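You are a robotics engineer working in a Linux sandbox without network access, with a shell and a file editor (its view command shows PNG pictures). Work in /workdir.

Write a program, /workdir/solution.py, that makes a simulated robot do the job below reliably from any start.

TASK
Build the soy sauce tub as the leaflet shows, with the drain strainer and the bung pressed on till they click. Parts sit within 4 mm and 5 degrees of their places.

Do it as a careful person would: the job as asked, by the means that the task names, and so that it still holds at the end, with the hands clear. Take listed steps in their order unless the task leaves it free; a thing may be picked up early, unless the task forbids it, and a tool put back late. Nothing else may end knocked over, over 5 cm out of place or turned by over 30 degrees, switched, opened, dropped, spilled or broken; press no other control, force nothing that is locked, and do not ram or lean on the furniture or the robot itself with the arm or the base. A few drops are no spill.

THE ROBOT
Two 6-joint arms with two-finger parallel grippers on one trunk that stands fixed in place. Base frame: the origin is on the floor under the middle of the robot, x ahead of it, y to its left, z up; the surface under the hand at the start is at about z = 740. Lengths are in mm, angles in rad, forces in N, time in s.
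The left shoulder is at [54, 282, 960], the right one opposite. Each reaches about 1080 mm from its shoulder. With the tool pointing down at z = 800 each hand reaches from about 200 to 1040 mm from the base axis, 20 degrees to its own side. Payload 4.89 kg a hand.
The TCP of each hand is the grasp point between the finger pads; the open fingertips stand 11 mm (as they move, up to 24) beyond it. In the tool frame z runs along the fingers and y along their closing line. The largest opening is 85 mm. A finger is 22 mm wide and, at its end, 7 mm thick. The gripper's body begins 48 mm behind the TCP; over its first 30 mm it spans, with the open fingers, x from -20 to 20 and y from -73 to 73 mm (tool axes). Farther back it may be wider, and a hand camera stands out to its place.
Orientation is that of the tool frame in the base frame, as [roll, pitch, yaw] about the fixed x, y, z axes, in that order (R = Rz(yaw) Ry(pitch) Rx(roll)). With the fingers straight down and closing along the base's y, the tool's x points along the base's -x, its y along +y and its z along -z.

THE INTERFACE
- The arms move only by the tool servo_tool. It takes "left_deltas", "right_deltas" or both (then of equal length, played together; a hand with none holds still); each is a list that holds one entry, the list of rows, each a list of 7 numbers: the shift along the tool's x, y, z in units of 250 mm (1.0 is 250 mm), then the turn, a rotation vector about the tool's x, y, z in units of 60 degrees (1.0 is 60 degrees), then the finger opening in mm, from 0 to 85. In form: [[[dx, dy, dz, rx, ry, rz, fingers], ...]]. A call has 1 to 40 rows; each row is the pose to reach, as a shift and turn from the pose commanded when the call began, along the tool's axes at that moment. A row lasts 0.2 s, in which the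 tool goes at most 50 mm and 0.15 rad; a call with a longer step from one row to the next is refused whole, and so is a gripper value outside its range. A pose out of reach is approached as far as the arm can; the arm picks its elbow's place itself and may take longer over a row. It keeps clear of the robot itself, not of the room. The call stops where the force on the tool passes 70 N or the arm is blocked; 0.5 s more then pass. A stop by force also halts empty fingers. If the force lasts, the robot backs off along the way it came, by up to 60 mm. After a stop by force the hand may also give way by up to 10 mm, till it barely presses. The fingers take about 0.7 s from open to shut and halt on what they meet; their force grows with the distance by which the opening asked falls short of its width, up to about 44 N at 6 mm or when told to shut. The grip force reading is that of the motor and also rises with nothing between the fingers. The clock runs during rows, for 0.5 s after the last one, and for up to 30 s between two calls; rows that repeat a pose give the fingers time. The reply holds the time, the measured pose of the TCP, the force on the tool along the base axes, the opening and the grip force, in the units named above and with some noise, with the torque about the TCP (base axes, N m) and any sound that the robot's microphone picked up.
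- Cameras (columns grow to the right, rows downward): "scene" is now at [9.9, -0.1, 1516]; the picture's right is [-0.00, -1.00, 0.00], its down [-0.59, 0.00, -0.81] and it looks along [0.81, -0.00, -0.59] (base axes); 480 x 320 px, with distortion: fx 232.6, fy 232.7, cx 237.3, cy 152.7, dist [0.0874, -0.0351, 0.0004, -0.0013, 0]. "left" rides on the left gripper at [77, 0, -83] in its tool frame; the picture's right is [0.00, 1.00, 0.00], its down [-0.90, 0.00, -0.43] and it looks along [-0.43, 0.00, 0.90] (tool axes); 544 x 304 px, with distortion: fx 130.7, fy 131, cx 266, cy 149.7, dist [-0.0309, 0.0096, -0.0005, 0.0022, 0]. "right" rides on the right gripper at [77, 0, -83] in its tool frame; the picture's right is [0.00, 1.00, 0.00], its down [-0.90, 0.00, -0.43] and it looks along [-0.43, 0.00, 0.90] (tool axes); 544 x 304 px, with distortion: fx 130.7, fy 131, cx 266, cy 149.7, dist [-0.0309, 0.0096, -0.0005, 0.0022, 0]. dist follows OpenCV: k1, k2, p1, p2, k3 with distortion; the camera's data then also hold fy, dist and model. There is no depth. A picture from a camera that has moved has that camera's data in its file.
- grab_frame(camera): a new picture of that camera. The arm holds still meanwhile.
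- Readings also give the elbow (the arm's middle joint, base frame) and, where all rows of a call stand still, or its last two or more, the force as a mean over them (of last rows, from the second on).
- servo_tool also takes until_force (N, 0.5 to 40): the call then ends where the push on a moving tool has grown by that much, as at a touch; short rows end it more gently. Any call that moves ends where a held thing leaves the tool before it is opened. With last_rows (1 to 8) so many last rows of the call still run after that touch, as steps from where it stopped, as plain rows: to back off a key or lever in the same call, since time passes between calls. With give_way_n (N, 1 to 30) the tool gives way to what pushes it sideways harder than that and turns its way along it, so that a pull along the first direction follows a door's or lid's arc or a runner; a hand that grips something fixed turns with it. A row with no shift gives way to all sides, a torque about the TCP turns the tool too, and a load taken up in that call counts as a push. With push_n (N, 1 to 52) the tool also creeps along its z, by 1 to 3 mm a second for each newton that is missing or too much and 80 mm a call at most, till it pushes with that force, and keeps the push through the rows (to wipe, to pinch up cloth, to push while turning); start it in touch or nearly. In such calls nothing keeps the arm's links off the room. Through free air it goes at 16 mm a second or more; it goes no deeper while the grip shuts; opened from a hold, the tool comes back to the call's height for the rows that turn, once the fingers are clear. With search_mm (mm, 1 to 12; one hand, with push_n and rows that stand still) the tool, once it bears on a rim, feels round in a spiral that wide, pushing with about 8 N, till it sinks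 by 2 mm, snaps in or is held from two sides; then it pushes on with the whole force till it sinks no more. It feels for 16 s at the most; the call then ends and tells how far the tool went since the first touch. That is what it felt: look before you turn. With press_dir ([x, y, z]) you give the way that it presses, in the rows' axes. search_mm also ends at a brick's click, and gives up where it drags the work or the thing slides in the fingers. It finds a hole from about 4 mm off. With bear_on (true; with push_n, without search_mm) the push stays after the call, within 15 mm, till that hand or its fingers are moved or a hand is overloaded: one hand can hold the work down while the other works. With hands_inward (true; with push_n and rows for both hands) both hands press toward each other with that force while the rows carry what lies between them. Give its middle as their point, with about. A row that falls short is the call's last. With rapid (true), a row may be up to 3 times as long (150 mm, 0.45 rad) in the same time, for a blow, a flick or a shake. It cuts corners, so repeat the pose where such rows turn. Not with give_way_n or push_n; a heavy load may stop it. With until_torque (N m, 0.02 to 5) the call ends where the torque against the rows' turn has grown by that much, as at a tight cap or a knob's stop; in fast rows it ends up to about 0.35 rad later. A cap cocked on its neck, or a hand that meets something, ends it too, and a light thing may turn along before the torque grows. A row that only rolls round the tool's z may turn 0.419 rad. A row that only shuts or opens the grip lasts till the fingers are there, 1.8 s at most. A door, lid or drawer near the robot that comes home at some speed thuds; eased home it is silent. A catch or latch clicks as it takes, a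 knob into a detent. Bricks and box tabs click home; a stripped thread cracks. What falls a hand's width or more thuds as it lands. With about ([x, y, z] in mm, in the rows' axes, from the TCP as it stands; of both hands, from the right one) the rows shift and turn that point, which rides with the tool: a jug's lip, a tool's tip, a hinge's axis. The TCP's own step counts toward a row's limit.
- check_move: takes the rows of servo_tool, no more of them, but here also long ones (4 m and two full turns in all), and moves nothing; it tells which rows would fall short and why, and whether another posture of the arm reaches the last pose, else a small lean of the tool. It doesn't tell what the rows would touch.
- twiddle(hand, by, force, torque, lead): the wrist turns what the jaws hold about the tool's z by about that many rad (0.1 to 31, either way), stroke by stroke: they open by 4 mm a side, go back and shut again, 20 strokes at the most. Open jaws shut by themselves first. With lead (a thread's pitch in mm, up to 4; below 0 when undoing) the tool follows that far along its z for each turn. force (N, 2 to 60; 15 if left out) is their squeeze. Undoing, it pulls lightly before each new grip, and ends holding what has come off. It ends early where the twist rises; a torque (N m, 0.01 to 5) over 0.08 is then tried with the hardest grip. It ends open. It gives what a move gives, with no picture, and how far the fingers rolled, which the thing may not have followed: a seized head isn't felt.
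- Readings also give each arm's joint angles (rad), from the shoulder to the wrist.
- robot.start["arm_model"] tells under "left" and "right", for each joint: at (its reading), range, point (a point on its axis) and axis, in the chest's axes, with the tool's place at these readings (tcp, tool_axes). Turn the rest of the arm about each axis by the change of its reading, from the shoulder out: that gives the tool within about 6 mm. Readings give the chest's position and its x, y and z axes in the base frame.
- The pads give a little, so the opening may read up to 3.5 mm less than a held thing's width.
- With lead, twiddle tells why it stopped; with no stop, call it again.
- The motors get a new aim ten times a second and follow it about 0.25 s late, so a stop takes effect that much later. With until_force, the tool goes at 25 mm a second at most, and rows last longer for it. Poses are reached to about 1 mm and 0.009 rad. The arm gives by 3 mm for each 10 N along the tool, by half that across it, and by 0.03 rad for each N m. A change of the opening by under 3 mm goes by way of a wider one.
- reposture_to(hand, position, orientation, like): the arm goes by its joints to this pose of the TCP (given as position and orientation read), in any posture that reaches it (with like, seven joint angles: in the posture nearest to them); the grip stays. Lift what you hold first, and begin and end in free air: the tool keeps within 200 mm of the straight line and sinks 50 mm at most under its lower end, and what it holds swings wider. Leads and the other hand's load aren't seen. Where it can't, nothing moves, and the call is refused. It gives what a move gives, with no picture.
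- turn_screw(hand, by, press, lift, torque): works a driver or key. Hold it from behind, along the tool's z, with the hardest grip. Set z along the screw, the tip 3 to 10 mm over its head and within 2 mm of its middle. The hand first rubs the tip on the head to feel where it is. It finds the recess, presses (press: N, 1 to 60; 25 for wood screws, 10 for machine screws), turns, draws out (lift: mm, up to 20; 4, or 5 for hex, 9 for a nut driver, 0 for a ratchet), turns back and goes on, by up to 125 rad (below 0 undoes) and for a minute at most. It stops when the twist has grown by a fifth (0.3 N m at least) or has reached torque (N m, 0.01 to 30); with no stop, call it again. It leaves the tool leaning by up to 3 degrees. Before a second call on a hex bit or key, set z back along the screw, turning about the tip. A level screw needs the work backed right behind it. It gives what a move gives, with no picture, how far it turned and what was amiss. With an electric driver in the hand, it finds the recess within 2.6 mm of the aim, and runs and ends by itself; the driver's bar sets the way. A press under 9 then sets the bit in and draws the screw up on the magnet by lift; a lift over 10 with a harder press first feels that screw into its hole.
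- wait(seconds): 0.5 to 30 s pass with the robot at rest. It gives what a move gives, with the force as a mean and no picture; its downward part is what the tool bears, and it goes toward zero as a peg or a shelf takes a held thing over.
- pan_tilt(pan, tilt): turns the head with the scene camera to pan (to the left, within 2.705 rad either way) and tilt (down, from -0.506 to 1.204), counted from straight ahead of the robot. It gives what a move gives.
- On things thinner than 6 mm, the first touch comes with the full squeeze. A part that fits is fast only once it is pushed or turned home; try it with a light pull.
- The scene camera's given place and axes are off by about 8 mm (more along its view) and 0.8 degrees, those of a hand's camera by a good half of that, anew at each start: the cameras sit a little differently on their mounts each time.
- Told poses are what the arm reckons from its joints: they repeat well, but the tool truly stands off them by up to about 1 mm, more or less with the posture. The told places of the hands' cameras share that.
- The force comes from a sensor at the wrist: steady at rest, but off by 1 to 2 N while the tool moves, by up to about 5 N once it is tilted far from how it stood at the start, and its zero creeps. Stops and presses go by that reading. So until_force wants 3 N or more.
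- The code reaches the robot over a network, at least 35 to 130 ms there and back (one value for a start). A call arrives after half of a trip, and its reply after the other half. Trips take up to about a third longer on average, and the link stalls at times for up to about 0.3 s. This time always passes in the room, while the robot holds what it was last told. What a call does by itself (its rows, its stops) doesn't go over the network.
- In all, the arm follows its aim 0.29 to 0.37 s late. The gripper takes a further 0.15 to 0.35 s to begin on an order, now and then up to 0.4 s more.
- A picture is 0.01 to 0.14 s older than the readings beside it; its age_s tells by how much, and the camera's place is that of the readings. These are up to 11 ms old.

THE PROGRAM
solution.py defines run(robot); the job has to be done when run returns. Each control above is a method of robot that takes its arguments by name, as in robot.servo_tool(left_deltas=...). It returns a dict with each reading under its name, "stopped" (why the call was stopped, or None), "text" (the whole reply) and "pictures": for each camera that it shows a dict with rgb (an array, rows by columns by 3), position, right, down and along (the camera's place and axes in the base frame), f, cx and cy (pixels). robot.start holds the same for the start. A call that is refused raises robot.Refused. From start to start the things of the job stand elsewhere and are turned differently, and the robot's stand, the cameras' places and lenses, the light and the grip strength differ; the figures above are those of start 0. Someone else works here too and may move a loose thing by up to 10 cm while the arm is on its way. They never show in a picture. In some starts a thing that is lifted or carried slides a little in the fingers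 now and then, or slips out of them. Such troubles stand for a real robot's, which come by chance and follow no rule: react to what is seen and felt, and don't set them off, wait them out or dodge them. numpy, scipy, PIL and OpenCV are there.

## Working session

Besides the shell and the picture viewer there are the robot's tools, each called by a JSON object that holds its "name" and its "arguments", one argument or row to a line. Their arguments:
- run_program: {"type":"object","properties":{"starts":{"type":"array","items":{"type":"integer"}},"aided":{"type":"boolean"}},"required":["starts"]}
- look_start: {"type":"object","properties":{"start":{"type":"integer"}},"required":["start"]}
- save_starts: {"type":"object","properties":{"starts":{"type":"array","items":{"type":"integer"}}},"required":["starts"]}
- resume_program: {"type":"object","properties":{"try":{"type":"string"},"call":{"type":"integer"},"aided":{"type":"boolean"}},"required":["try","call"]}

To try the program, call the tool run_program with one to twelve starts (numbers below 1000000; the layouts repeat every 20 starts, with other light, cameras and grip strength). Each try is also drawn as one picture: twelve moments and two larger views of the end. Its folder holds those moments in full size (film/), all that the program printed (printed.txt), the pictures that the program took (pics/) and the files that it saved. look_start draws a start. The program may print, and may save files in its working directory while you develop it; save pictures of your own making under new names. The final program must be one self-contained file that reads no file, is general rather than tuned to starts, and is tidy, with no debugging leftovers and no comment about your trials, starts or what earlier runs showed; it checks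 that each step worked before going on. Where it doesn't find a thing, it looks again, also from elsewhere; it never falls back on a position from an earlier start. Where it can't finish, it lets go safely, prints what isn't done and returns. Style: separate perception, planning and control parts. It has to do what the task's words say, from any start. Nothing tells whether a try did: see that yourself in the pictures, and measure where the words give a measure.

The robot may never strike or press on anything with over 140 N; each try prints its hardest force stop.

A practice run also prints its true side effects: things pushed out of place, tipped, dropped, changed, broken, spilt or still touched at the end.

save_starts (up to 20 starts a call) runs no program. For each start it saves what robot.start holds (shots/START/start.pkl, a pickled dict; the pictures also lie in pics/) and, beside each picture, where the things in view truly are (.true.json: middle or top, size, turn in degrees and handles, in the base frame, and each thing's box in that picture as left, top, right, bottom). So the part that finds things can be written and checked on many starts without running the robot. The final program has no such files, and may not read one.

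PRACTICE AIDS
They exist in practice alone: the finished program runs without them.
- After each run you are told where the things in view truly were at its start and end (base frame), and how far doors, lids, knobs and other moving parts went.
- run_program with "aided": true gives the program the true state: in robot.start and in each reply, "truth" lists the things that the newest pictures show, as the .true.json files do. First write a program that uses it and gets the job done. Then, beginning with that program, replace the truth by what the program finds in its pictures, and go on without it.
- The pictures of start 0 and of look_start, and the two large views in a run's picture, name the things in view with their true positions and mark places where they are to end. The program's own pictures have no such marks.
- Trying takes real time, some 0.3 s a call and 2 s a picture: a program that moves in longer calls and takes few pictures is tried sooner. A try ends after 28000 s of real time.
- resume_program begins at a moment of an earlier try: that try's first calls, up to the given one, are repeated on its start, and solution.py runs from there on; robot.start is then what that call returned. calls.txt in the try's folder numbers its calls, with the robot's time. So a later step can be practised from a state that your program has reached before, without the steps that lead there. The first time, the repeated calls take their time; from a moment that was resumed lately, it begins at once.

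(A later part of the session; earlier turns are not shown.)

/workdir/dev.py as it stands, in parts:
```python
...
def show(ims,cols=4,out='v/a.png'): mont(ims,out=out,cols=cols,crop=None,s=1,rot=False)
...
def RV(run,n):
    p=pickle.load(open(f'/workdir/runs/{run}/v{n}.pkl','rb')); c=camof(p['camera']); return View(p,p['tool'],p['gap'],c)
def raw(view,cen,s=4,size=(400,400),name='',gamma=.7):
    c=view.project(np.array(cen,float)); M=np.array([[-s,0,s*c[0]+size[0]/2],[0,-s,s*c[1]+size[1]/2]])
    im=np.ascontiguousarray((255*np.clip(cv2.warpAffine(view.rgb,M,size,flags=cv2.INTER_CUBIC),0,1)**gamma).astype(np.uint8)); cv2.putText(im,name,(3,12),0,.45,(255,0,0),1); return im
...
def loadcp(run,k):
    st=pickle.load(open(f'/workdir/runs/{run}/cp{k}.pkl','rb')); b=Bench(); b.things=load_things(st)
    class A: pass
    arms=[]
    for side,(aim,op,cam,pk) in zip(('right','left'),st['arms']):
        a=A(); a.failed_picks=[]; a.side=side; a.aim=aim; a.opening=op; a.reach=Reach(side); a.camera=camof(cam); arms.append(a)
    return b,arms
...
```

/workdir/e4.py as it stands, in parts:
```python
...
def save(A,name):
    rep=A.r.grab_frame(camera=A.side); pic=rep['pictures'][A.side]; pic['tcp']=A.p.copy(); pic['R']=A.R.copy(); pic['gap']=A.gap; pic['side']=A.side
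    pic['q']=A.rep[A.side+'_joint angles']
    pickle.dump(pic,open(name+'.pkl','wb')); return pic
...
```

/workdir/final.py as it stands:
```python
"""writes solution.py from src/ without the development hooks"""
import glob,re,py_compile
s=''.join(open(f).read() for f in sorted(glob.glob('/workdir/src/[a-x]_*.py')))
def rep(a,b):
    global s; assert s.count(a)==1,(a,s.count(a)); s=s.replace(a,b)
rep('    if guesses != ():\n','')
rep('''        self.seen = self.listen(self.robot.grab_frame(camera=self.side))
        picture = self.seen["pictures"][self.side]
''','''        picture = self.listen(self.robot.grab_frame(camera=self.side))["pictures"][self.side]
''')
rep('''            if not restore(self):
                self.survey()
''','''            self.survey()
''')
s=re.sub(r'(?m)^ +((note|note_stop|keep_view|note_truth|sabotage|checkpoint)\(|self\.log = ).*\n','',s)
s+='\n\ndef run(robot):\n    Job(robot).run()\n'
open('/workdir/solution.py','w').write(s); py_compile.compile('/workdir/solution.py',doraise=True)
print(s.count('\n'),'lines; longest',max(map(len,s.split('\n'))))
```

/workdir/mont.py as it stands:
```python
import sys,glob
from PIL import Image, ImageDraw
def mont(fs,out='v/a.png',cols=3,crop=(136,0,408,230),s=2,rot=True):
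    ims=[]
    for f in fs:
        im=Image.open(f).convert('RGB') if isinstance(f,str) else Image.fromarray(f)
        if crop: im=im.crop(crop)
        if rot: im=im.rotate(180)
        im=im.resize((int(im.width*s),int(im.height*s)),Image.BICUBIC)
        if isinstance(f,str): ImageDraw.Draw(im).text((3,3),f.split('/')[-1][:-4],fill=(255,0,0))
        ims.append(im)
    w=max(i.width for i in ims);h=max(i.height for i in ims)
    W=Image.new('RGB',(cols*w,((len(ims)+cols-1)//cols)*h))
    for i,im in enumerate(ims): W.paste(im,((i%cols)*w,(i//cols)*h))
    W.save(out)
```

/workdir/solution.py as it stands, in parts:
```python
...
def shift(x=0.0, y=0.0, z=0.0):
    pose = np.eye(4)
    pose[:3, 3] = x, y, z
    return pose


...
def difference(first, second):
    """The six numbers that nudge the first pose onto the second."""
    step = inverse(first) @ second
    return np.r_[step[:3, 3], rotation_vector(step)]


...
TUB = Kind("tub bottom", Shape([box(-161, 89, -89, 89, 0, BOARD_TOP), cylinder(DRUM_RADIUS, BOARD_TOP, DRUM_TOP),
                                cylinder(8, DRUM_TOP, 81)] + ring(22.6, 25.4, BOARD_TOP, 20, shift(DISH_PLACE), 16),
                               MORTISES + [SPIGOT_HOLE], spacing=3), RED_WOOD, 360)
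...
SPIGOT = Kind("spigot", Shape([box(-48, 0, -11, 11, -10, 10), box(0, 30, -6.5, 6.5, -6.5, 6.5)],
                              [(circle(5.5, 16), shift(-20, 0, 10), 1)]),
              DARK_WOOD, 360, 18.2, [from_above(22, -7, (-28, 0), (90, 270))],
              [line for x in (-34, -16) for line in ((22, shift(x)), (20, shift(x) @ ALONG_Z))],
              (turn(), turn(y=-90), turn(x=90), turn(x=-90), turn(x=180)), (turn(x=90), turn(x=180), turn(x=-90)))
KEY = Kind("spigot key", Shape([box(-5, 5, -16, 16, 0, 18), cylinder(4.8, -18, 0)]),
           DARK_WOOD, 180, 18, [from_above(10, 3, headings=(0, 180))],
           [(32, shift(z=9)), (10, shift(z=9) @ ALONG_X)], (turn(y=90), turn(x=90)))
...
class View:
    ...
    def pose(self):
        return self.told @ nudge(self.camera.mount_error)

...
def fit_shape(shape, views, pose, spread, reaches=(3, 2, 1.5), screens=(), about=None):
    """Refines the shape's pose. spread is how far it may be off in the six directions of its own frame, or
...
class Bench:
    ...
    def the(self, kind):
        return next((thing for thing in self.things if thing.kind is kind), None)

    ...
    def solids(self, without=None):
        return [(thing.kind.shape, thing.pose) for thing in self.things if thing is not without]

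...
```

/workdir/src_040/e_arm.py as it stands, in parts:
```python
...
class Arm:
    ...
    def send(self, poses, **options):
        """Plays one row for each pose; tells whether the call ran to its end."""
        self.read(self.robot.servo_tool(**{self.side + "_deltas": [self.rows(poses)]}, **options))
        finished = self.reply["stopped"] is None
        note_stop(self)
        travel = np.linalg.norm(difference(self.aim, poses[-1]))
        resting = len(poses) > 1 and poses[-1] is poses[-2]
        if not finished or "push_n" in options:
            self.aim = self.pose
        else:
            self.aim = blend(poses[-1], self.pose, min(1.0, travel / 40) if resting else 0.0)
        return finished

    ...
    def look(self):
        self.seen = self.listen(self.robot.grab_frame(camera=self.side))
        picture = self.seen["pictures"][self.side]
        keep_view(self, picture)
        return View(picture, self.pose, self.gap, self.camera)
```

{"name": "run_program", "arguments": {
  "starts": [94,92,69],
  "aided": true
}}

```text
start 94: the program ran to its end; ended at 206 s after 103 calls; force stops 0; side effects: none; picture: runs/042_start94/film.png
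truly, at the start (base frame, mm): tub bottom middle [837.0, -65.0, 780.0], turned -93.0 degrees; stave middle [820.0, 355.0, 812.0], turned -90.0 degrees; stave middle [820.0, 307.0, 812.0], turned -90.0 degrees; stave middle [820.0, 259.0, 812.0], turned -90.0 degrees; stave middle [820.0, 211.0, 812.0], turned -90.0 degrees; stave middle [820.0, 163.0, 812.0], turned -90.0 degrees; stave middle [820.0, 115.0, 812.0], turned -90.0 degrees; stave middle [915.0, 355.0, 812.0], turned -90.0 degrees; stave middle [915.0, 307.0, 812.0], turned -90.0 degrees; stave middle [915.0, 259.0, 812.0], turned -90.0 degrees; stave middle [915.0, 211.0, 812.0], turned -90.0 degrees; stave middle [915.0, 163.0, 812.0], turned -90.0 degrees; stave middle [915.0, 115.0, 812.0], turned -90.0 degrees; broad hoop middle [871.0, -263.0, 763.0], turned -90.0 degrees; narrow hoop middle [701.0, -263.0, 758.0], turned -90.0 degrees; drip dish middle [738.0, 135.0, 757.0], turned -90.0 degrees
truly, at the end (base frame, mm): tub bottom middle [837.0, -65.0, 780.0], turned -93.0 degrees; stave middle [820.0, 355.0, 812.0], turned -90.0 degrees; stave middle [820.0, 307.0, 812.0], turned -90.0 degrees; stave middle [820.0, 259.0, 812.0], turned -90.0 degrees; stave middle [820.0, 211.0, 812.0], turned -90.0 degrees; stave middle [820.0, 163.0, 812.0], turned -90.0 degrees; stave middle [820.0, 115.0, 812.0], turned -90.0 degrees; stave middle [915.0, 355.0, 812.0], turned -90.0 degrees; stave middle [915.0, 307.0, 812.0], turned -90.0 degrees; stave middle [915.0, 259.0, 812.0], turned -90.0 degrees; stave middle [915.0, 211.0, 812.0], turned -90.0 degrees; stave middle [915.0, 163.0, 812.0], turned -90.0 degrees; stave middle [915.0, 115.0, 812.0], turned -90.0 degrees; broad hoop middle [871.0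, -263.0, 763.0], turned -90.0 degrees; narrow hoop middle [701.0, -263.0, 758.0], turned -90.0 degrees; drip dish middle [748.0, -60.0, 763.0], turned -93.0 degrees
sits spigot 1 True
sits spigot key 1 False
Stopped: enough. Not done: stave 1, stave 2, stave 3, stave 4, stave 5, stave 6, stave 7, stave 8, stave 9, stave 10, stave 11, stave 12, broad hoop, narrow hoop, lid, bung.

start 92: the program ran to its end; ended at 200 s after 100 calls; force stops 0; side effects: none; picture: runs/042_start92/film.png
truly, at the start (base frame, mm): tub bottom middle [790.0, -73.0, 780.0], turned -90.0 degrees; stave middle [820.0, 355.0, 812.0], turned -90.0 degrees; stave middle [820.0, 307.0, 812.0], turned -90.0 degrees; stave middle [820.0, 259.0, 812.0], turned -90.0 degrees; stave middle [820.0, 211.0, 812.0], turned -90.0 degrees; stave middle [820.0, 163.0, 812.0], turned -90.0 degrees; stave middle [820.0, 115.0, 812.0], turned -90.0 degrees; stave middle [915.0, 355.0, 812.0], turned -90.0 degrees; stave middle [915.0, 307.0, 812.0], turned -90.0 degrees; stave middle [915.0, 259.0, 812.0], turned -90.0 degrees; stave middle [915.0, 211.0, 812.0], turned -90.0 degrees; stave middle [915.0, 163.0, 812.0], turned -90.0 degrees; stave middle [915.0, 115.0, 812.0], turned -90.0 degrees; broad hoop middle [871.0, -263.0, 763.0], turned -90.0 degrees; narrow hoop middle [701.0, -263.0, 758.0], turned -90.0 degrees; drip dish middle [738.0, 135.0, 757.0], turned -90.0 degrees
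truly, at the end (base frame, mm): tub bottom middle [790.0, -73.0, 780.0], turned -90.0 degrees; stave middle [820.0, 355.0, 812.0], turned -90.0 degrees; stave middle [820.0, 307.0, 812.0], turned -90.0 degrees; stave middle [820.0, 259.0, 812.0], turned -90.0 degrees; stave middle [820.0, 211.0, 812.0], turned -90.0 degrees; stave middle [820.0, 163.0, 812.0], turned -90.0 degrees; stave middle [820.0, 115.0, 812.0], turned -90.0 degrees; stave middle [915.0, 355.0, 812.0], turned -90.0 degrees; stave middle [915.0, 307.0, 812.0], turned -90.0 degrees; stave middle [915.0, 259.0, 812.0], turned -90.0 degrees; stave middle [915.0, 211.0, 812.0], turned -90.0 degrees; stave middle [915.0, 163.0, 812.0], turned -90.0 degrees; stave middle [915.0, 115.0, 812.0], turned -90.0 degrees; broad hoop middle [871.0, -263.0, 763.0], turned -90.0 degrees; narrow hoop middle [701.0, -263.0, 758.0], turned -90.0 degrees; drip dish middle [701.0, -73.0, 763.0], turned -89.0 degrees
sits spigot 1 True
sits spigot key 1 True
Stopped: enough. Not done: stave 1, stave 2, stave 3, stave 4, stave 5, stave 6, stave 7, stave 8, stave 9, stave 10, stave 11, stave 12, broad hoop, narrow hoop, lid, bung.

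start 69: the program ran to its end; ended at 239 s after 109 calls; force stops 0; side effects: none; picture: runs/042_start69/film.png
truly, at the start (base frame, mm): tub bottom middle [836.0, -68.0, 780.0], turned -89.0 degrees; stave middle [820.0, 355.0, 812.0], turned -90.0 degrees; stave middle [820.0, 307.0, 812.0], turned -90.0 degrees; stave middle [820.0, 259.0, 812.0], turned -90.0 degrees; stave middle [820.0, 211.0, 812.0], turned -90.0 degrees; stave middle [820.0, 163.0, 812.0], turned -90.0 degrees; stave middle [820.0, 115.0, 812.0], turned -90.0 degrees; stave middle [915.0, 355.0, 812.0], turned -90.0 degrees; stave middle [915.0, 307.0, 812.0], turned -90.0 degrees; stave middle [915.0, 259.0, 812.0], turned -90.0 degrees; stave middle [915.0, 211.0, 812.0], turned -90.0 degrees; stave middle [915.0, 163.0, 812.0], turned -90.0 degrees; stave middle [915.0, 115.0, 812.0], turned -90.0 degrees; broad hoop middle [871.0, -263.0, 763.0], turned -90.0 degrees; narrow hoop middle [701.0, -263.0, 758.0], turned -90.0 degrees; drip dish middle [738.0, 135.0, 757.0], turned -90.0 degrees
truly, at the end (base frame, mm): tub bottom middle [835.0, -70.0, 780.0], turned -88.0 degrees; stave middle [820.0, 355.0, 812.0], turned -90.0 degrees; stave middle [820.0, 307.0, 812.0], turned -90.0 degrees; stave middle [820.0, 259.0, 812.0], turned -90.0 degrees; stave middle [820.0, 211.0, 812.0], turned -90.0 degrees; stave middle [820.0, 163.0, 812.0], turned -90.0 degrees; stave middle [820.0, 115.0, 812.0], turned -90.0 degrees; stave middle [915.0, 355.0, 812.0], turned -90.0 degrees; stave middle [915.0, 307.0, 812.0], turned -90.0 degrees; stave middle [915.0, 259.0, 812.0], turned -90.0 degrees; stave middle [915.0, 211.0, 812.0], turned -90.0 degrees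; stave middle [915.0, 163.0, 812.0], turned -90.0 degrees; stave middle [915.0, 115.0, 812.0], turned -90.0 degrees; broad hoop middle [871.0, -263.0, 763.0], turned -90.0 degrees; narrow hoop middle [701.0, -263.0, 758.0], turned -90.0 degrees; drip dish middle [748.0, -74.0, 763.0], turned -102.0 degrees
sits spigot 1 True
sits spigot key 1 True
Stopped: enough. Not done: stave 1, stave 2, stave 3, stave 4, stave 5, stave 6, stave 7, stave 8, stave 9, stave 10, stave 11, stave 12, broad hoop, narrow hoop, lid, bung.
```

```bash
cd /workdir; for s in 94 92 69; do echo "# $s"; awk '/== spigot key/{p=1} p' runs/042_start$s/log.txt | grep  "HOME\|touch\|TOUCH\|after\|^tub" | cut -c1-110; done
cat > x/k42.py <<'E'
import sys; sys.path.insert(0,'/workdir')
from dev import *
ims=[]
for st in (92,94,69):
    run=f'042_start{st}'; b,_=loadcp(run,3); tub=b.the(TUB).pose
    last=max(int(f.split('/v')[-1][:-4]) for f in glob.glob(f'runs/{run}/v*.pkl')); V=[RV(run,n) for n in range(last-2,last+1)]
    f=fit_shape(TUB.shape,V,tub,(2,2,1,.2,.2,.8),(3,2,1.5),b.solids(b.the(TUB))); home=f.pose@shift(-85,0,44)
    sp=fit_shape(SPIGOT.shape,V,home@shift(-1),(4,.5,.5,1,1,1),(5,3,2,1.5),[(TUB.shape,f.pose)])
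    k=fit_shape(KEY.shape,V,sp.pose@shift(-20,0,9),(1,1,1,1,1,4),(3,3,2,1.5),[(TUB.shape,f.pose),(SPIGOT.shape,sp.pose)])
    print(st,round(sp.support,2),difference(home,sp.pose),round(k.support,2),difference(home@shift(-20,0,9),k.pose))
    for v in V: ims.append(raw(v,home[:3,3]-(20,0,-10),s=5,size=(330,300),name=str(st),gamma=.55))
show(ims,cols=3)
E
python x/k42.py; python final.py; awk 'length>120' solution.py | wc -l; python -m pyflakes solution.py 2>&1 | head
```

```text
# 94
tub 0.88 [-0.4 -1.1  0.4 -0.   0.  -0.7]
SEARCH [-0.2  1.   0.2] [ 0.  -0.5  0.8] the right tool went since the first touch: [-0.1, 1.0, -17.6] | stopp
HOME 4.10 -0.40 [-1.4 -0.1 -0.4]
tub 0.88 [-0.1  0.2  0.4 -0.   0.  -0. ]
after spigot key 0.38 65 [ 0.4  0.5 -0.6  0.   0.1  1.2]
touch -0.35 [-0.3  0.1  1.5] 0.00
# 92
tub 0.90 [ 1.5  0.1 -0.2 -0.1  0.1  0.1]
HOME 4.23 -0.17 [-0.5 -0.3  0.7]
tub 0.90 [ 0.   0.  -0.1 -0.1  0.1 -0.1]
after spigot key 0.74 65 [-0.5  0.4 -0.5  0.6  0.  -1.7]
touch -0.70 [-0.4  0.   2. ] 0.00
# 69
tub 0.88 [-1.   0.3  0.4  0.   0.   0. ]
SEARCH [ 1.5 -0.5 -0.7] [ 0.8 -0.2  0.4] the right tool went since the first touch: [1.0, 0.1, -17.5] | stoppe
HOME 2.18 0.17 [-0.4  0.3  0.3]
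tub 0.89 [ 0.3  0.   0.4  0.  -0.   0. ]
after spigot key 0.62 65 [-0.8  0.3 -0.6  0.2 -0.3  1.2]
touch -0.84 [0.1 0.2 0.7] 0.00
92 0.7 [-0.99 -0.54 -0.33 -0.01 -2.26 -0.48] 0.73 [-0.32 -0.62 -1.83 -0.62 -1.65 -0.55]
94 0.67 [-0.33 -0.42  0.08  0.1  -2.68  1.18] 0.61 [ 0.3  -1.3  -1.52 -0.64 -2.68 -0.53]
69 0.7 [-2.22 -0.5  -0.38 -0.12 -2.58  1.09] 0.59 [-1.56 -1.35 -1.78 -1.27 -2.2  -1.12]
2167 lines; longest 120
0
python3.13: No module named pyflakes
```

View /workdir/v/a.png

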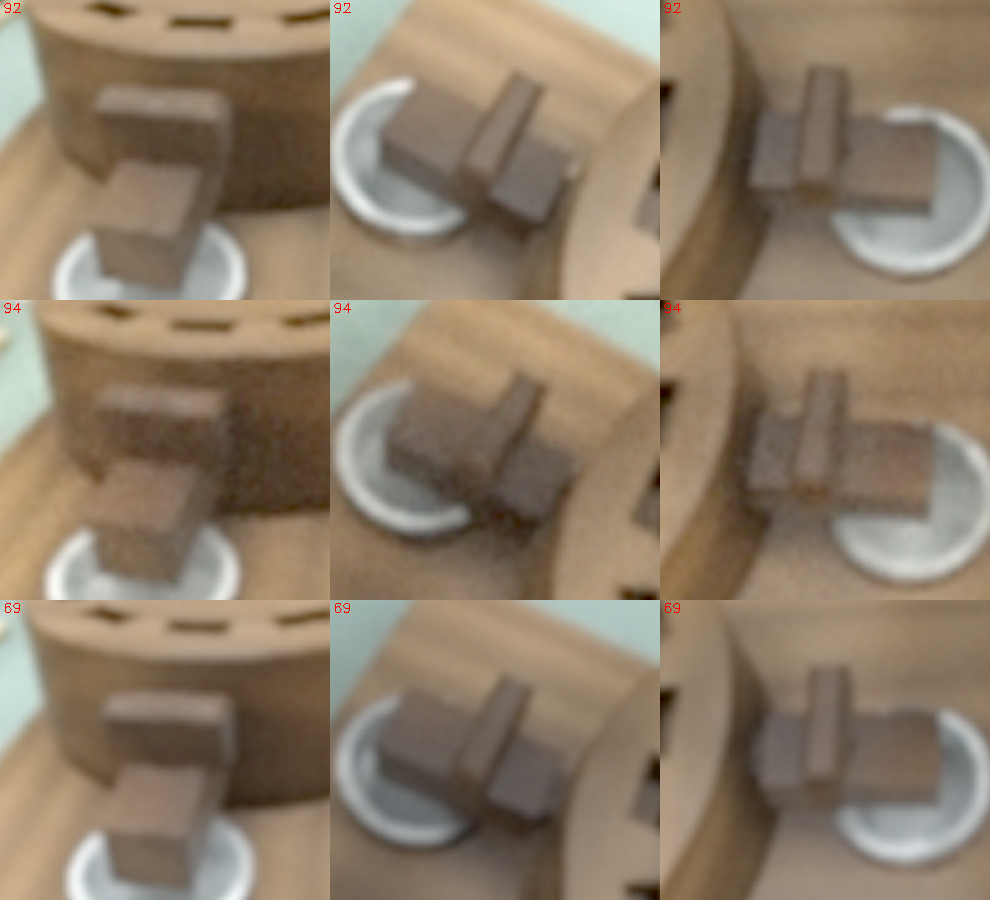

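```bash
cd /workdir; cp solution.py final_043.py.txt; rm -rf src_043; cp -r src src_043; grep -n "note\b\|note(\|note_\|sabotage\|checkpoint\|pickle\|open(" solution.py; diff final_040.py.txt solution.py
```

```text
1760a1761,1767
>     def look_closely(self, arm, kind, pose):
>         """Pictures from three sides of a part that is thought to be at about that pose."""
>         room = Room(self.bench.solids() + [(kind.shape, raised(pose, 15))], TRAY + 30)
>         middle, distance = apply(pose, kind.middle), 55 + kind.shape.radius / 3
>         return [view for roll, lean in ((0, 30), (-100, 10), (100, 10))
>                 for view in self.look_at(arm, room, middle, distance, roll=roll, lean=lean, origin=self.TCP)]
> 
1851,1855c1858,1859
<             middle, close = apply(guess.pose, kind.middle), []
<             room = Room(bench.solids() + [(kind.shape, raised(guess.pose, 15))], TRAY + 30)
<             for roll, lean in ((0, 30), (-100, 10), (100, 10)):
<                 close += self.look_at(self.arm_near(middle), room, middle, 55 + kind.shape.radius / 3,
<                                       roll=roll, lean=lean, origin=self.TCP)
---
>             middle = apply(guess.pose, kind.middle)
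>             close = self.look_closely(self.arm_near(middle), kind, guess.pose)
2000a2005,2014
>     def push_spigot_home(self, carry):
>         """Pushes the spigot back by its key, in case feeling for the key's hole has drawn it out of the drum.
>         The key then tells where the spigot is."""
>         arm, spigot = carry.arm, self.bench.the(SPIGOT)
>         end, inward = carry.stations(self.bench)[2][:3, 3], spigot.pose[:3, 0]
>         drawn = (end - arm.pose[:3, 3]) @ inward
>         if drawn > 1.2:
>             arm.move(shift(*inward * (drawn + 1)) @ arm.aim, step=2, rest=1, until_force=4)
>             spigot.pose = spigot.pose @ shift(min((arm.pose[:3, 3] - end) @ inward, 0))
> 
2058c2072,2075
<         if sits and (thing.kind is STAVE and step.on is TUB or not self.has_clicked(step)):
---
>         if not sits and thing.kind is KEY:
>             # The dark key may hardly show on the dark spigot, but its height can be felt.
>             sits = self.press(carry.arm, thing, 4)
>         elif sits and (thing.kind is STAVE and step.on is TUB or not self.has_clicked(step)):
2075a2093,2094
>         if step.on is SPIGOT:
>             self.push_spigot_home(carry)
```

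{"name": "run_program", "arguments": {
  "starts": [99,100,101,102,103,104,105,106,107,108]
}}

```text
start 99: the program ran to its end; ended at 618 s after 329 calls; force stops 0; side effects: none; picture: runs/043_start99/film.png
truly, at the start (base frame, mm): tub bottom middle [821.0, -58.0, 780.0], turned -91.0 degrees; stave middle [820.0, 355.0, 812.0], turned -90.0 degrees; stave middle [820.0, 307.0, 812.0], turned -90.0 degrees; stave middle [820.0, 259.0, 812.0], turned -90.0 degrees; stave middle [820.0, 211.0, 812.0], turned -90.0 degrees; stave middle [820.0, 163.0, 812.0], turned -90.0 degrees; stave middle [820.0, 115.0, 812.0], turned -90.0 degrees; stave middle [915.0, 355.0, 812.0], turned -90.0 degrees; stave middle [915.0, 307.0, 812.0], turned -90.0 degrees; stave middle [915.0, 259.0, 812.0], turned -90.0 degrees; stave middle [915.0, 211.0, 812.0], turned -90.0 degrees; stave middle [915.0, 163.0, 812.0], turned -90.0 degrees; stave middle [915.0, 115.0, 812.0], turned -90.0 degrees; broad hoop middle [871.0, -263.0, 763.0], turned -90.0 degrees; narrow hoop middle [701.0, -263.0, 758.0], turned -90.0 degrees; drip dish middle [738.0, 135.0, 757.0], turned -90.0 degrees
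truly, at the end (base frame, mm): tub bottom middle [821.0, -58.0, 780.0], turned -91.0 degrees; stave middle [823.0, -114.0, 860.0], turned 149.0 degrees; stave middle [800.0, -90.0, 860.0], turned 119.0 degrees; stave middle [793.0, -57.0, 860.0], turned 88.0 degrees; stave middle [801.0, -25.0, 860.0], turned 59.0 degrees; stave middle [826.0, -1.0, 860.0], turned 29.0 degrees; stave middle [891.0, -2.0, 860.0], turned -31.0 degrees; stave middle [859.0, 7.0, 860.0], turned -1.0 degrees; broad hoop middle [858.0, -58.0, 825.0], turned -62.0 degrees; narrow hoop middle [857.0, -58.0, 902.0], turned -76.0 degrees; drip dish middle [733.0, -56.0, 763.0], turned -90.0 degrees; wooden tap middle [765.0, -56.0, 783.0], turned -91.0 degrees; tap key middle [753.0, -56.0, 793.0], turned -91.0 degrees; tub lid middle [858.0, -59.0, 932.0], turned -91.0 degrees; bung middle [858.0, -59.0, 933.0], turned -90.0 degrees; hoop board middle [788.0, -325.0, 754.0], turned -90.0 degrees
The tub is built.

start 100: the program ran to its end; ended at 720 s after 360 calls; force stops 0; side effects: none; picture: runs/043_start100/film.png
truly, at the start (base frame, mm): tub bottom middle [836.0, -36.0, 780.0], turned -81.0 degrees; stave middle [819.0, 354.0, 812.0], turned -90.0 degrees; stave middle [819.0, 306.0, 812.0], turned -90.0 degrees; stave middle [819.0, 258.0, 812.0], turned -90.0 degrees; stave middle [819.0, 210.0, 812.0], turned -90.0 degrees; stave middle [818.0, 162.0, 812.0], turned -90.0 degrees; stave middle [818.0, 114.0, 812.0], turned -90.0 degrees; stave middle [914.0, 354.0, 812.0], turned -90.0 degrees; stave middle [914.0, 306.0, 812.0], turned -90.0 degrees; stave middle [914.0, 258.0, 812.0], turned -90.0 degrees; stave middle [914.0, 210.0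, 812.0], turned -90.0 degrees; stave middle [913.0, 162.0, 812.0], turned -90.0 degrees; stave middle [913.0, 114.0, 812.0], turned -90.0 degrees; broad hoop middle [868.0, -255.0, 763.0], turned -89.0 degrees; narrow hoop middle [698.0, -259.0, 758.0], turned -89.0 degrees; drip dish middle [736.0, 134.0, 757.0], turned -90.0 degrees
truly, at the end (base frame, mm): tub bottom middle [836.0, -36.0, 780.0], turned -81.0 degrees; stave middle [847.0, -92.0, 860.0], turned 158.0 degrees; stave middle [820.0, -72.0, 860.0], turned 128.0 degrees; stave middle [806.0, -41.0, 860.0], turned 99.0 degrees; stave middle [810.0, -7.0, 860.0], turned 69.0 degrees; stave middle [830.0, 20.0, 860.0], turned 39.0 degrees; stave middle [861.0, 35.0, 860.0], turned 9.0 degrees; broad hoop middle [871.0, -31.0, 825.0], turned -21.0 degrees; narrow hoop middle [870.0, -31.0, 902.0], turned -81.0 degrees; drip dish middle [749.0, -50.0, 763.0], turned -99.0 degrees; wooden tap middle [779.0, -46.0, 783.0], turned -80.0 degrees; tap key middle [768.0, -48.0, 793.0], turned -81.0 degrees; tub lid middle [871.0, -30.0, 932.0], turned -82.0 degrees; bung middle [871.0, -30.0, 933.0], turned -94.0 degrees; hoop board middle [786.0, -319.0, 754.0], turned -89.0 degrees
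The lid slipped out of the hand; looking again.
The tub is built.

start 101: the program ran to its end; ended at 1063 s after 529 calls; force stops 0; side effects: none; picture: runs/043_start101/film.png
truly, at the start (base frame, mm): tub bottom middle [809.0, -21.0, 780.0], turned -92.0 degrees; stave middle [820.0, 355.0, 812.0], turned -90.0 degrees; stave middle [820.0, 307.0, 812.0], turned -90.0 degrees; stave middle [820.0, 259.0, 812.0], turned -90.0 degrees; stave middle [820.0, 211.0, 812.0], turned -90.0 degrees; stave middle [820.0, 163.0, 812.0], turned -90.0 degrees; stave middle [820.0, 115.0, 812.0], turned -90.0 degrees; stave middle [915.0, 355.0, 812.0], turned -90.0 degrees; stave middle [915.0, 307.0, 812.0], turned -90.0 degrees; stave middle [915.0, 259.0, 812.0], turned -90.0 degrees; stave middle [915.0, 211.0, 812.0], turned -90.0 degrees; stave middle [915.0, 163.0, 812.0], turned -90.0 degrees; stave middle [915.0, 115.0, 812.0], turned -90.0 degrees; broad hoop middle [871.0, -263.0, 763.0], turned -90.0 degrees; narrow hoop middle [701.0, -263.0, 758.0], turned -90.0 degrees; drip dish middle [738.0, 135.0, 757.0], turned -90.0 degrees
truly, at the end (base frame, mm): tub bottom middle [809.0, -21.0, 780.0], turned -92.0 degrees; stave middle [810.0, -78.0, 860.0], turned 148.0 degrees; stave middle [789.0, 12.0, 860.0], turned 58.0 degrees; stave middle [787.0, -54.0, 860.0], turned 118.0 degrees; stave middle [814.0, 36.0, 860.0], turned 28.0 degrees; stave middle [779.0, -21.0, 860.0], turned 88.0 degrees; broad hoop middle [843.0, -22.0, 825.0], turned -60.0 degrees; narrow hoop middle [844.0, -23.0, 902.0], turned -79.0 degrees; drip dish middle [720.0, -19.0, 763.0], turned -92.0 degrees; wooden tap middle [751.0, -19.0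, 783.0], turned -93.0 degrees; tap key middle [740.0, -18.0, 793.0], turned -92.0 degrees; tub lid middle [845.0, -22.0, 931.0], turned -91.0 degrees; bung middle [845.0, -22.0, 933.0], turned -81.0 degrees; hoop board middle [788.0, -325.0, 754.0], turned -90.0 degrees
The stave slipped out of the hand; looking again.
The stave couldn't be picked up; looking again.
The stave is laid down for a better grip; looking again.
The stave slipped out of the hand; looking again.
The stave slipped out of the hand; looking again.
The lid isn't seen where it was; looking again.
The tub is built.

start 102: the program ran to its end; ended at 654 s after 335 calls; force stops 0; side effects: none; picture: runs/043_start102/film.png
truly, at the start (base frame, mm): tub bottom middle [824.0, -30.0, 780.0], turned -95.0 degrees; stave middle [820.0, 355.0, 812.0], turned -90.0 degrees; stave middle [820.0, 307.0, 812.0], turned -90.0 degrees; stave middle [820.0, 259.0, 812.0], turned -90.0 degrees; stave middle [820.0, 211.0, 812.0], turned -90.0 degrees; stave middle [820.0, 163.0, 812.0], turned -90.0 degrees; stave middle [820.0, 115.0, 812.0], turned -90.0 degrees; stave middle [915.0, 355.0, 812.0], turned -90.0 degrees; stave middle [915.0, 307.0, 812.0], turned -90.0 degrees; stave middle [915.0, 259.0, 812.0], turned -90.0 degrees; stave middle [915.0, 211.0, 812.0], turned -90.0 degrees; stave middle [915.0, 163.0, 812.0], turned -90.0 degrees; stave middle [915.0, 115.0, 812.0], turned -90.0 degrees; broad hoop middle [871.0, -263.0, 763.0], turned -90.0 degrees; narrow hoop middle [701.0, -263.0, 758.0], turned -90.0 degrees; drip dish middle [738.0, 135.0, 757.0], turned -90.0 degrees
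truly, at the end (base frame, mm): tub bottom middle [824.0, -32.0, 780.0], turned -94.0 degrees; stave middle [822.0, -89.0, 860.0], turned 145.0 degrees; stave middle [800.0, -64.0, 860.0], turned 116.0 degrees; stave middle [794.0, -30.0, 860.0], turned 86.0 degrees; stave middle [805.0, 2.0, 860.0], turned 57.0 degrees; stave middle [865.0, 31.0, 860.0], turned -5.0 degrees; stave middle [831.0, 24.0, 860.0], turned 25.0 degrees; broad hoop middle [859.0, -35.0, 825.0], turned -34.0 degrees; narrow hoop middle [859.0, -35.0, 902.0], turned -80.0 degrees; drip dish middle [735.0, -25.0, 763.0], turned -94.0 degrees; wooden tap middle [767.0, -28.0, 783.0], turned -94.0 degrees; tap key middle [755.0, -27.0, 793.0], turned -95.0 degrees; tub lid middle [858.0, -36.0, 932.0], turned -94.0 degrees; bung middle [858.0, -36.0, 933.0], turned -78.0 degrees; hoop board middle [788.0, -325.0, 754.0], turned -90.0 degrees
The tub is built.

start 103: the program ran to its end; ended at 671 s after 334 calls; force stops 0; side effects: none; picture: runs/043_start103/film.png
truly, at the start (base frame, mm): tub bottom middle [805.0, -55.0, 780.0], turned -99.0 degrees; stave middle [820.0, 355.0, 812.0], turned -90.0 degrees; stave middle [820.0, 307.0, 812.0], turned -90.0 degrees; stave middle [820.0, 259.0, 812.0], turned -90.0 degrees; stave middle [820.0, 211.0, 812.0], turned -90.0 degrees; stave middle [820.0, 163.0, 812.0], turned -90.0 degrees; stave middle [820.0, 115.0, 812.0], turned -90.0 degrees; stave middle [915.0, 355.0, 812.0], turned -90.0 degrees; stave middle [915.0, 307.0, 812.0], turned -90.0 degrees; stave middle [915.0, 259.0, 812.0], turned -90.0 degrees; stave middle [915.0, 211.0, 812.0], turned -90.0 degrees; stave middle [915.0, 163.0,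 812.0], turned -90.0 degrees; stave middle [915.0, 115.0, 812.0], turned -90.0 degrees; broad hoop middle [871.0, -263.0, 763.0], turned -90.0 degrees; narrow hoop middle [701.0, -263.0, 758.0], turned -90.0 degrees; drip dish middle [738.0, 135.0, 757.0], turned -90.0 degrees
truly, at the end (base frame, mm): tub bottom middle [805.0, -55.0, 780.0], turned -99.0 degrees; stave middle [799.0, -112.0, 860.0], turned 141.0 degrees; stave middle [779.0, -85.0, 860.0], turned 110.0 degrees; stave middle [776.0, -51.0, 860.0], turned 81.0 degrees; stave middle [790.0, -20.0, 860.0], turned 51.0 degrees; stave middle [818.0, 0.0, 860.0], turned 21.0 degrees; stave middle [851.0, 4.0, 860.0], turned -9.0 degrees; broad hoop middle [842.0, -62.0, 825.0], turned -69.0 degrees; narrow hoop middle [841.0, -60.0, 902.0], turned -84.0 degrees; drip dish middle [720.0, -42.0, 763.0], turned -98.0 degrees; wooden tap middle [748.0, -47.0, 783.0], turned -98.0 degrees; tap key middle [737.0, -45.0, 793.0], turned -99.0 degrees; tub lid middle [840.0, -61.0, 932.0], turned -99.0 degrees; bung middle [840.0, -61.0, 933.0], turned -83.0 degrees; hoop board middle [788.0, -325.0, 754.0], turned -90.0 degrees
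The tub is built.

start 104: the program ran to its end; ended at 708 s after 338 calls; force stops 0; side effects: none; picture: runs/043_start104/film.png
truly, at the start (base frame, mm): tub bottom middle [832.0, -32.0, 780.0], turned -92.0 degrees; stave middle [820.0, 355.0, 812.0], turned -90.0 degrees; stave middle [820.0, 307.0, 812.0], turned -90.0 degrees; stave middle [820.0, 259.0, 812.0], turned -90.0 degrees; stave middle [820.0, 211.0, 812.0], turned -90.0 degrees; stave middle [820.0, 163.0, 812.0], turned -90.0 degrees; stave middle [820.0, 115.0, 812.0], turned -90.0 degrees; stave middle [915.0, 355.0, 812.0], turned -90.0 degrees; stave middle [915.0, 307.0, 812.0], turned -90.0 degrees; stave middle [915.0, 259.0, 812.0], turned -90.0 degrees; stave middle [915.0, 211.0, 812.0], turned -90.0 degrees; stave middle [915.0, 163.0, 812.0], turned -90.0 degrees; stave middle [915.0, 115.0, 812.0], turned -90.0 degrees; broad hoop middle [867.0, -256.0, 763.0], turned -90.0 degrees; narrow hoop middle [697.0, -257.0, 758.0], turned -90.0 degrees; drip dish middle [738.0, 135.0, 757.0], turned -90.0 degrees
truly, at the end (base frame, mm): tub bottom middle [831.0, -32.0, 780.0], turned -92.0 degrees; stave middle [809.0, -64.0, 860.0], turned 118.0 degrees; stave middle [832.0, -88.0, 860.0], turned 148.0 degrees; stave middle [801.0, -31.0, 860.0], turned 88.0 degrees; stave middle [811.0, 2.0, 860.0], turned 58.0 degrees; stave middle [836.0, 25.0, 860.0], turned 27.0 degrees; broad hoop middle [865.0, -34.0, 825.0], turned -31.0 degrees; narrow hoop middle [867.0, -32.0, 902.0], turned -76.0 degrees; drip dish middle [742.0, -28.0, 763.0], turned -92.0 degrees; wooden tap middle [773.0, -30.0, 783.0], turned -91.0 degrees; tap key middle [762.0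, -31.0, 793.0], turned -92.0 degrees; tub lid middle [868.0, -32.0, 932.0], turned -91.0 degrees; bung middle [868.0, -32.0, 933.0], turned -91.0 degrees; hoop board middle [785.0, -318.0, 754.0], turned -90.0 degrees
The tub is built.

start 105: the program ran to its end; ended at 657 s after 331 calls; force stops 0; side effects: none; picture: runs/043_start105/film.png
truly, at the start (base frame, mm): tub bottom middle [813.0, -32.0, 780.0], turned -90.0 degrees; stave middle [820.0, 355.0, 812.0], turned -90.0 degrees; stave middle [820.0, 307.0, 812.0], turned -90.0 degrees; stave middle [820.0, 259.0, 812.0], turned -90.0 degrees; stave middle [820.0, 211.0, 812.0], turned -90.0 degrees; stave middle [820.0, 163.0, 812.0], turned -90.0 degrees; stave middle [820.0, 115.0, 812.0], turned -90.0 degrees; stave middle [915.0, 355.0, 812.0], turned -90.0 degrees; stave middle [915.0, 307.0, 812.0], turned -90.0 degrees; stave middle [915.0, 259.0, 812.0], turned -90.0 degrees; stave middle [915.0, 211.0, 812.0], turned -90.0 degrees; stave middle [915.0, 163.0, 812.0], turned -90.0 degrees; stave middle [915.0, 115.0, 812.0], turned -90.0 degrees; broad hoop middle [871.0, -263.0, 763.0], turned -90.0 degrees; narrow hoop middle [701.0, -263.0, 758.0], turned -90.0 degrees; drip dish middle [738.0, 135.0, 757.0], turned -90.0 degrees
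truly, at the end (base frame, mm): tub bottom middle [814.0, -33.0, 780.0], turned -90.0 degrees; stave middle [818.0, -89.0, 860.0], turned 150.0 degrees; stave middle [794.0, -65.0, 860.0], turned 120.0 degrees; stave middle [786.0, -32.0, 860.0], turned 90.0 degrees; stave middle [793.0, 0.0, 860.0], turned 61.0 degrees; stave middle [850.0, 34.0, 860.0], turned 0.0 degrees; stave middle [817.0, 24.0, 860.0], turned 31.0 degrees; broad hoop middle [851.0, -32.0, 825.0], turned -60.0 degrees; narrow hoop middle [850.0, -32.0, 902.0], turned -74.0 degrees; drip dish middle [725.0, -33.0, 763.0], turned -89.0 degrees; wooden tap middle [757.0, -33.0, 783.0], turned -90.0 degrees; tap key middle [746.0, -33.0, 793.0], turned -90.0 degrees; tub lid middle [852.0, -32.0, 932.0], turned -90.0 degrees; bung middle [852.0, -32.0, 933.0], turned -64.0 degrees; hoop board middle [788.0, -325.0, 754.0], turned -90.0 degrees
The tub is built.

start 106: the program ran to its end; ended at 712 s after 358 calls; force stops 0; side effects: none; picture: runs/043_start106/film.png
truly, at the start (base frame, mm): tub bottom middle [827.0, -51.0, 780.0], turned -82.0 degrees; stave middle [820.0, 355.0, 812.0], turned -90.0 degrees; stave middle [820.0, 307.0, 812.0], turned -90.0 degrees; stave middle [820.0, 259.0, 812.0], turned -90.0 degrees; stave middle [820.0, 211.0, 812.0], turned -90.0 degrees; stave middle [820.0, 163.0, 812.0], turned -90.0 degrees; stave middle [820.0, 115.0, 812.0], turned -90.0 degrees; stave middle [915.0, 355.0, 812.0], turned -90.0 degrees; stave middle [915.0, 307.0, 812.0], turned -90.0 degrees; stave middle [915.0, 259.0, 812.0], turned -90.0 degrees; stave middle [915.0, 211.0, 812.0], turned -90.0 degrees; stave middle [915.0, 163.0, 812.0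], turned -90.0 degrees; stave middle [915.0, 115.0, 812.0], turned -90.0 degrees; broad hoop middle [872.0, -262.0, 763.0], turned -91.0 degrees; narrow hoop middle [702.0, -260.0, 758.0], turned -91.0 degrees; drip dish middle [738.0, 135.0, 757.0], turned -90.0 degrees
truly, at the end (base frame, mm): tub bottom middle [828.0, -50.0, 780.0], turned -83.0 degrees; stave middle [838.0, -106.0, 860.0], turned 157.0 degrees; stave middle [812.0, -86.0, 860.0], turned 127.0 degrees; stave middle [799.0, -54.0, 860.0], turned 97.0 degrees; stave middle [803.0, -20.0, 860.0], turned 68.0 degrees; stave middle [823.0, 6.0, 860.0], turned 38.0 degrees; stave middle [889.0, 15.0, 860.0], turned -23.0 degrees; stave middle [855.0, 19.0, 860.0], turned 7.0 degrees; broad hoop middle [862.0, -46.0, 825.0], turned -54.0 degrees; narrow hoop middle [863.0, -45.0, 902.0], turned -82.0 degrees; drip dish middle [742.0, -62.0, 763.0], turned -98.0 degrees; wooden tap middle [771.0, -58.0, 783.0], turned -83.0 degrees; tap key middle [760.0, -60.0, 793.0], turned -82.0 degrees; tub lid middle [864.0, -45.0, 932.0], turned -83.0 degrees; bung middle [864.0, -45.0, 933.0], turned -82.0 degrees; hoop board middle [788.0, -323.0, 754.0], turned -91.0 degrees
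The tub is built.

start 107: the program ran to its end; ended at 912 s after 450 calls; force stops 0; side effects: none; picture: runs/043_start107/film.png
truly, at the start (base frame, mm): tub bottom middle [838.0, -63.0, 780.0], turned -96.0 degrees; stave middle [820.0, 355.0, 812.0], turned -90.0 degrees; stave middle [820.0, 307.0, 812.0], turned -90.0 degrees; stave middle [820.0, 259.0, 812.0], turned -90.0 degrees; stave middle [820.0, 211.0, 812.0], turned -90.0 degrees; stave middle [820.0, 163.0, 812.0], turned -90.0 degrees; stave middle [820.0, 115.0, 812.0], turned -90.0 degrees; stave middle [915.0, 355.0, 812.0], turned -90.0 degrees; stave middle [915.0, 307.0, 812.0], turned -90.0 degrees; stave middle [915.0, 259.0, 812.0], turned -90.0 degrees; stave middle [915.0, 211.0, 812.0], turned -90.0 degrees; stave middle [915.0, 163.0, 812.0], turned -90.0 degrees; stave middle [915.0, 115.0, 812.0], turned -90.0 degrees; broad hoop middle [871.0, -263.0, 763.0], turned -90.0 degrees; narrow hoop middle [701.0, -263.0, 758.0], turned -90.0 degrees; drip dish middle [738.0, 135.0, 757.0], turned -90.0 degrees
truly, at the end (base frame, mm): tub bottom middle [838.0, -63.0, 780.0], turned -96.0 degrees; stave middle [836.0, -120.0, 860.0], turned 144.0 degrees; stave middle [814.0, -93.0, 860.0], turned 114.0 degrees; stave middle [809.0, -60.0, 860.0], turned 84.0 degrees; stave middle [821.0, -28.0, 860.0], turned 54.0 degrees; stave middle [882.0, -2.0, 860.0], turned -5.0 degrees; stave middle [913.0, -14.0, 860.0], turned -35.0 degrees; stave middle [848.0, -7.0, 860.0], turned 25.0 degrees; broad hoop middle [875.0, -67.0, 825.0], turned -81.0 degrees; narrow hoop middle [875.0, -67.0, 902.0], turned -77.0 degrees; drip dish middle [750.0, -54.0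, 763.0], turned -96.0 degrees; wooden tap middle [782.0, -57.0, 783.0], turned -96.0 degrees; tap key middle [770.0, -56.0, 793.0], turned -96.0 degrees; tub lid middle [875.0, -69.0, 932.0], turned -91.0 degrees; bung middle [875.0, -69.0, 934.0], turned -108.0 degrees; hoop board middle [788.0, -325.0, 754.0], turned -90.0 degrees
The stave slipped out of the hand; looking again.
The broad hoop slipped out of the hand; looking again.
The bung slipped out of the hand; looking again.
The bung is laid down for a better grip; looking again.
The tub is built.

start 108: the program ran to its end; ended at 682 s after 351 calls; force stops 0; side effects: none; picture: runs/043_start108/film.png
truly, at the start (base frame, mm): tub bottom middle [825.0, -35.0, 780.0], turned -94.0 degrees; stave middle [817.0, 350.0, 812.0], turned -88.0 degrees; stave middle [818.0, 302.0, 812.0], turned -88.0 degrees; stave middle [820.0, 254.0, 812.0], turned -88.0 degrees; stave middle [821.0, 206.0, 812.0], turned -88.0 degrees; stave middle [822.0, 158.0, 812.0], turned -88.0 degrees; stave middle [824.0, 110.0, 812.0], turned -88.0 degrees; stave middle [912.0, 353.0, 812.0], turned -88.0 degrees; stave middle [913.0, 305.0, 812.0], turned -88.0 degrees; stave middle [915.0, 257.0, 812.0], turned -88.0 degrees; stave middle [916.0, 209.0, 812.0], turned -88.0 degrees; stave middle [917.0, 161.0, 812.0], turned -88.0 degrees; stave middle [919.0, 113.0, 812.0], turned -88.0 degrees; broad hoop middle [871.0, -263.0, 763.0], turned -90.0 degrees; narrow hoop middle [701.0, -263.0, 758.0], turned -90.0 degrees; drip dish middle [741.0, 128.0, 757.0], turned -88.0 degrees
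truly, at the end (base frame, mm): tub bottom middle [825.0, -35.0, 780.0], turned -94.0 degrees; stave middle [824.0, -91.0, 860.0], turned 147.0 degrees; stave middle [801.0, -66.0, 860.0], turned 116.0 degrees; stave middle [795.0, -33.0, 860.0], turned 86.0 degrees; stave middle [806.0, -1.0, 860.0], turned 56.0 degrees; stave middle [832.0, 22.0, 860.0], turned 26.0 degrees; broad hoop middle [861.0, -37.0, 825.0], turned -34.0 degrees; narrow hoop middle [860.0, -37.0, 902.0], turned -79.0 degrees; drip dish middle [736.0, -28.0, 763.0], turned -91.0 degrees; wooden tap middle [767.0, -31.0, 783.0], turned -93.0 degrees; tap key middle [755.0, -31.0, 793.0], turned -94.0 degrees; tub lid middle [860.0, -37.0, 932.0], turned -94.0 degrees; bung middle [860.0, -37.0, 933.0], turned -45.0 degrees; hoop board middle [788.0, -325.0, 754.0], turned -90.0 degrees
The lid isn't seen where it was; looking again.
The tub is built.
```

```bash
cd /workdir; cat > x/end43.py <<'E'
import glob, numpy as np
from PIL import Image, ImageDraw
W=Image.new('RGB',(1500,1360))
for k,s in enumerate(range(99,109)):
    im=Image.open(sorted(glob.glob(f'runs/043_start{s}/film/*.png'))[-1]).convert('RGB'); w,h=im.size
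    im=im.crop((w*.22,h*.17,w*.80,h*.76)).resize((500,340),Image.LANCZOS); ImageDraw.Draw(im).text((4,4),str(s),fill=(255,0,0)); W.paste(im,(k%3*500,k//3*340))
W.save('v/a.png')
D={99:((821,-58,-91),(858,-58),(857,-58),(858,-59,-91),(858,-59),(733,-56),(765,-56,-91),(753,-56,-91)),
100:((836,-36,-81),(871,-31),(870,-31),(871,-30,-82),(871,-30),(749,-50),(779,-46,-80),(768,-48,-81)),
101:((809,-21,-92),(843,-22),(844,-23),(845,-22,-91),(845,-22),(720,-19),(751,-19,-93),(740,-18,-92)),
102:((824,-32,-94),(859,-35),(859,-35),(858,-36,-94),(858,-36),(735,-25),(767,-28,-94),(755,-27,-95)),
103:((805,-55,-99),(842,-62),(841,-60),(840,-61,-99),(840,-61),(720,-42),(748,-47,-98),(737,-45,-99)),
104:((831,-32,-92),(865,-34),(867,-32),(868,-32,-91),(868,-32),(742,-28),(773,-30,-91),(762,-31,-92)),
105:((814,-33,-90),(851,-32),(850,-32),(852,-32,-90),(852,-32),(725,-33),(757,-33,-90),(746,-33,-90)),
106:((828,-50,-83),(862,-46),(863,-45),(864,-45,-83),(864,-45),(742,-62),(771,-58,-83),(760,-60,-82)),
107:((838,-63,-96),(875,-67),(875,-67),(875,-69,-91),(875,-69),(750,-54),(782,-57,-96),(770,-56,-96)),
108:((825,-35,-94),(861,-37),(860,-37),(860,-37,-94),(860,-37),(736,-28),(767,-31,-93),(755,-31,-94))}
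for s,(t,*P) in D.items():
    a=np.radians(t[2]+90); u=np.array([np.cos(a),np.sin(a)]); c=np.array(t[:2])+36*u
    print(s,[round(float(np.linalg.norm(p[:2]-(c+o*u))),1) for p,o in zip(map(np.array,P),(0,0,0,0,-124.7,-92.5,-103))],[(p[2]-t[2]+90)%180-90 for p in P if len(p)>2])
E
python x/end43.py; ls runs/043_start107/pics/*.png | sed 's/.*\///; s/.png//' | tail -50 | tr '\n' ' '; ls runs/043_start107/pics/*.png | sed 's/.*\///; s/.png//' | head -19 | tr '\n' ' '; tail -100 runs/043_start107/calls.txt | tr '\n' ';' | sed 's/servo_tool/sv/g; s/grab_frame/gf/g; s/ s / /g'
```

```text
99 [1.2, 0.6, 1.1, 1.1, 0.8, 1.1, 1.3] [0, 0, 0]
100 [0.8, 1.7, 0.7, 0.7, 0.6, 1.7, 2.4] [-1, 1, 0]
101 [2.0, 1.2, 0.3, 0.3, 1.2, 1.5, 2.1] [1, -1, 0]
102 [1.0, 1.0, 2.4, 2.4, 1.0, 0.6, 2.2] [0, 0, -1]
103 [2.0, 0.8, 0.7, 0.7, 2.8, 1.5, 1.9] [0, 1, 0]
104 [2.1, 1.3, 1.6, 1.6, 1.0, 1.5, 2.4] [1, 1, 0]
105 [1.4, 1.0, 2.2, 2.2, 0.3, 0.5, 1.0] [0, 0, 0]
106 [1.8, 1.0, 0.7, 0.7, 2.4, 1.4, 2.4] [0, 0, 1]
107 [1.2, 1.2, 2.5, 2.5, 0.3, 0.2, 1.4] [5, 0, 0]
108 [0.5, 1.0, 1.0, 1.0, 1.0, 1.6, 3.2] [0, 1, 0]
321_left 323_left 329_left 336_left 338_left 345_left 350_left 356_right 364_right 366_right 368_right 370_right 372_right 374_right 376_right 380_right 382_right 387_right 389_right 394_right 396_right 402_right 407_right 410_left 415_left 421_left 423_left 430_left 432_left 434_left 436_left 438_left 441_left 443_left 446_left 450_right 456_right 464_right 466_right 468_right 470_right 472_right 474_right 476_right 479_right 482_right 487_right 495_right 497_right 500_right 000_left 000_right 000_scene 003_right 006_right 008_right 011_right 013_right 016_right 018_right 022_left 024_left 027_left 029_left 032_left 034_left 037_left 039_left 043_right 351 695.5 gf;352 697.8 sv;353 699.4 sv;354 701.3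 sv;355 706.4 sv;356 706.5 gf;357 709.7 sv;358 711.2 sv;359 713.0 sv;360 714.6 sv;361 714.7 gf;362 718.5 sv;363 722.3 sv;364 722.4 gf;365 724.8 sv;366 726.5 sv;367 728.5 sv;368 733.6 sv;369 733.7 gf;370 735.2 sv;371 737.0 sv;372 738.3 sv;373 739.9 sv;374 740.0 gf;375 744.3 sv;376 744.4 gf;377 746.7 sv;378 748.5 sv;379 750.5 sv;380 753.4 sv;381 755.9 wait;382 759.0 sv;383 759.1 gf;384 760.9 sv;385 761.0 gf;386 763.6 sv;387 763.7 gf;388 766.1 sv;389 766.2 gf;390 768.9 sv;391 769.0 gf;392 775.2 sv;393 775.3 gf;394 779.1 sv;395 779.2 gf;396 784.0 sv;397 786.2 sv;398 786.3 gf;399 795.0 sv;400 801.1 sv;401 803.4 sv;402 803.5 gf;403 806.1 sv;404 807.9 sv;405 809.9 sv;406 817.5 sv;407 817.7 gf;408 819.0 sv;409 820.1 sv;410 821.2 sv;411 822.8 sv;412 824.6 sv;413 827.1 wait;414 833.0 sv;415 833.1 gf;416 835.1 sv;417 835.2 gf;418 837.2 sv;419 837.3 gf;420 839.3 sv;421 839.4 gf;422 841.7 sv;423 841.8 gf;424 846.7 sv;425 846.8 gf;426 850.6 sv;427 850.7 gf;428 855.8 sv;429 857.9 sv;430 858.0 gf;431 862.4 sv;432 862.5 gf;433 864.9 sv;434 866.7 sv;435 868.6 sv;436 874.1 sv;437 874.2 gf;438 875.9 sv;439 877.4 sv;440 879.2 sv;441 897.1 sv;442 898.9 sv;443 900.5 sv;444 902.1 sv;445 902.2 gf;446 904.3 sv;447 904.4 gf;448 908.2 sv;449 908.3 gf;450 911.7 sv;
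```

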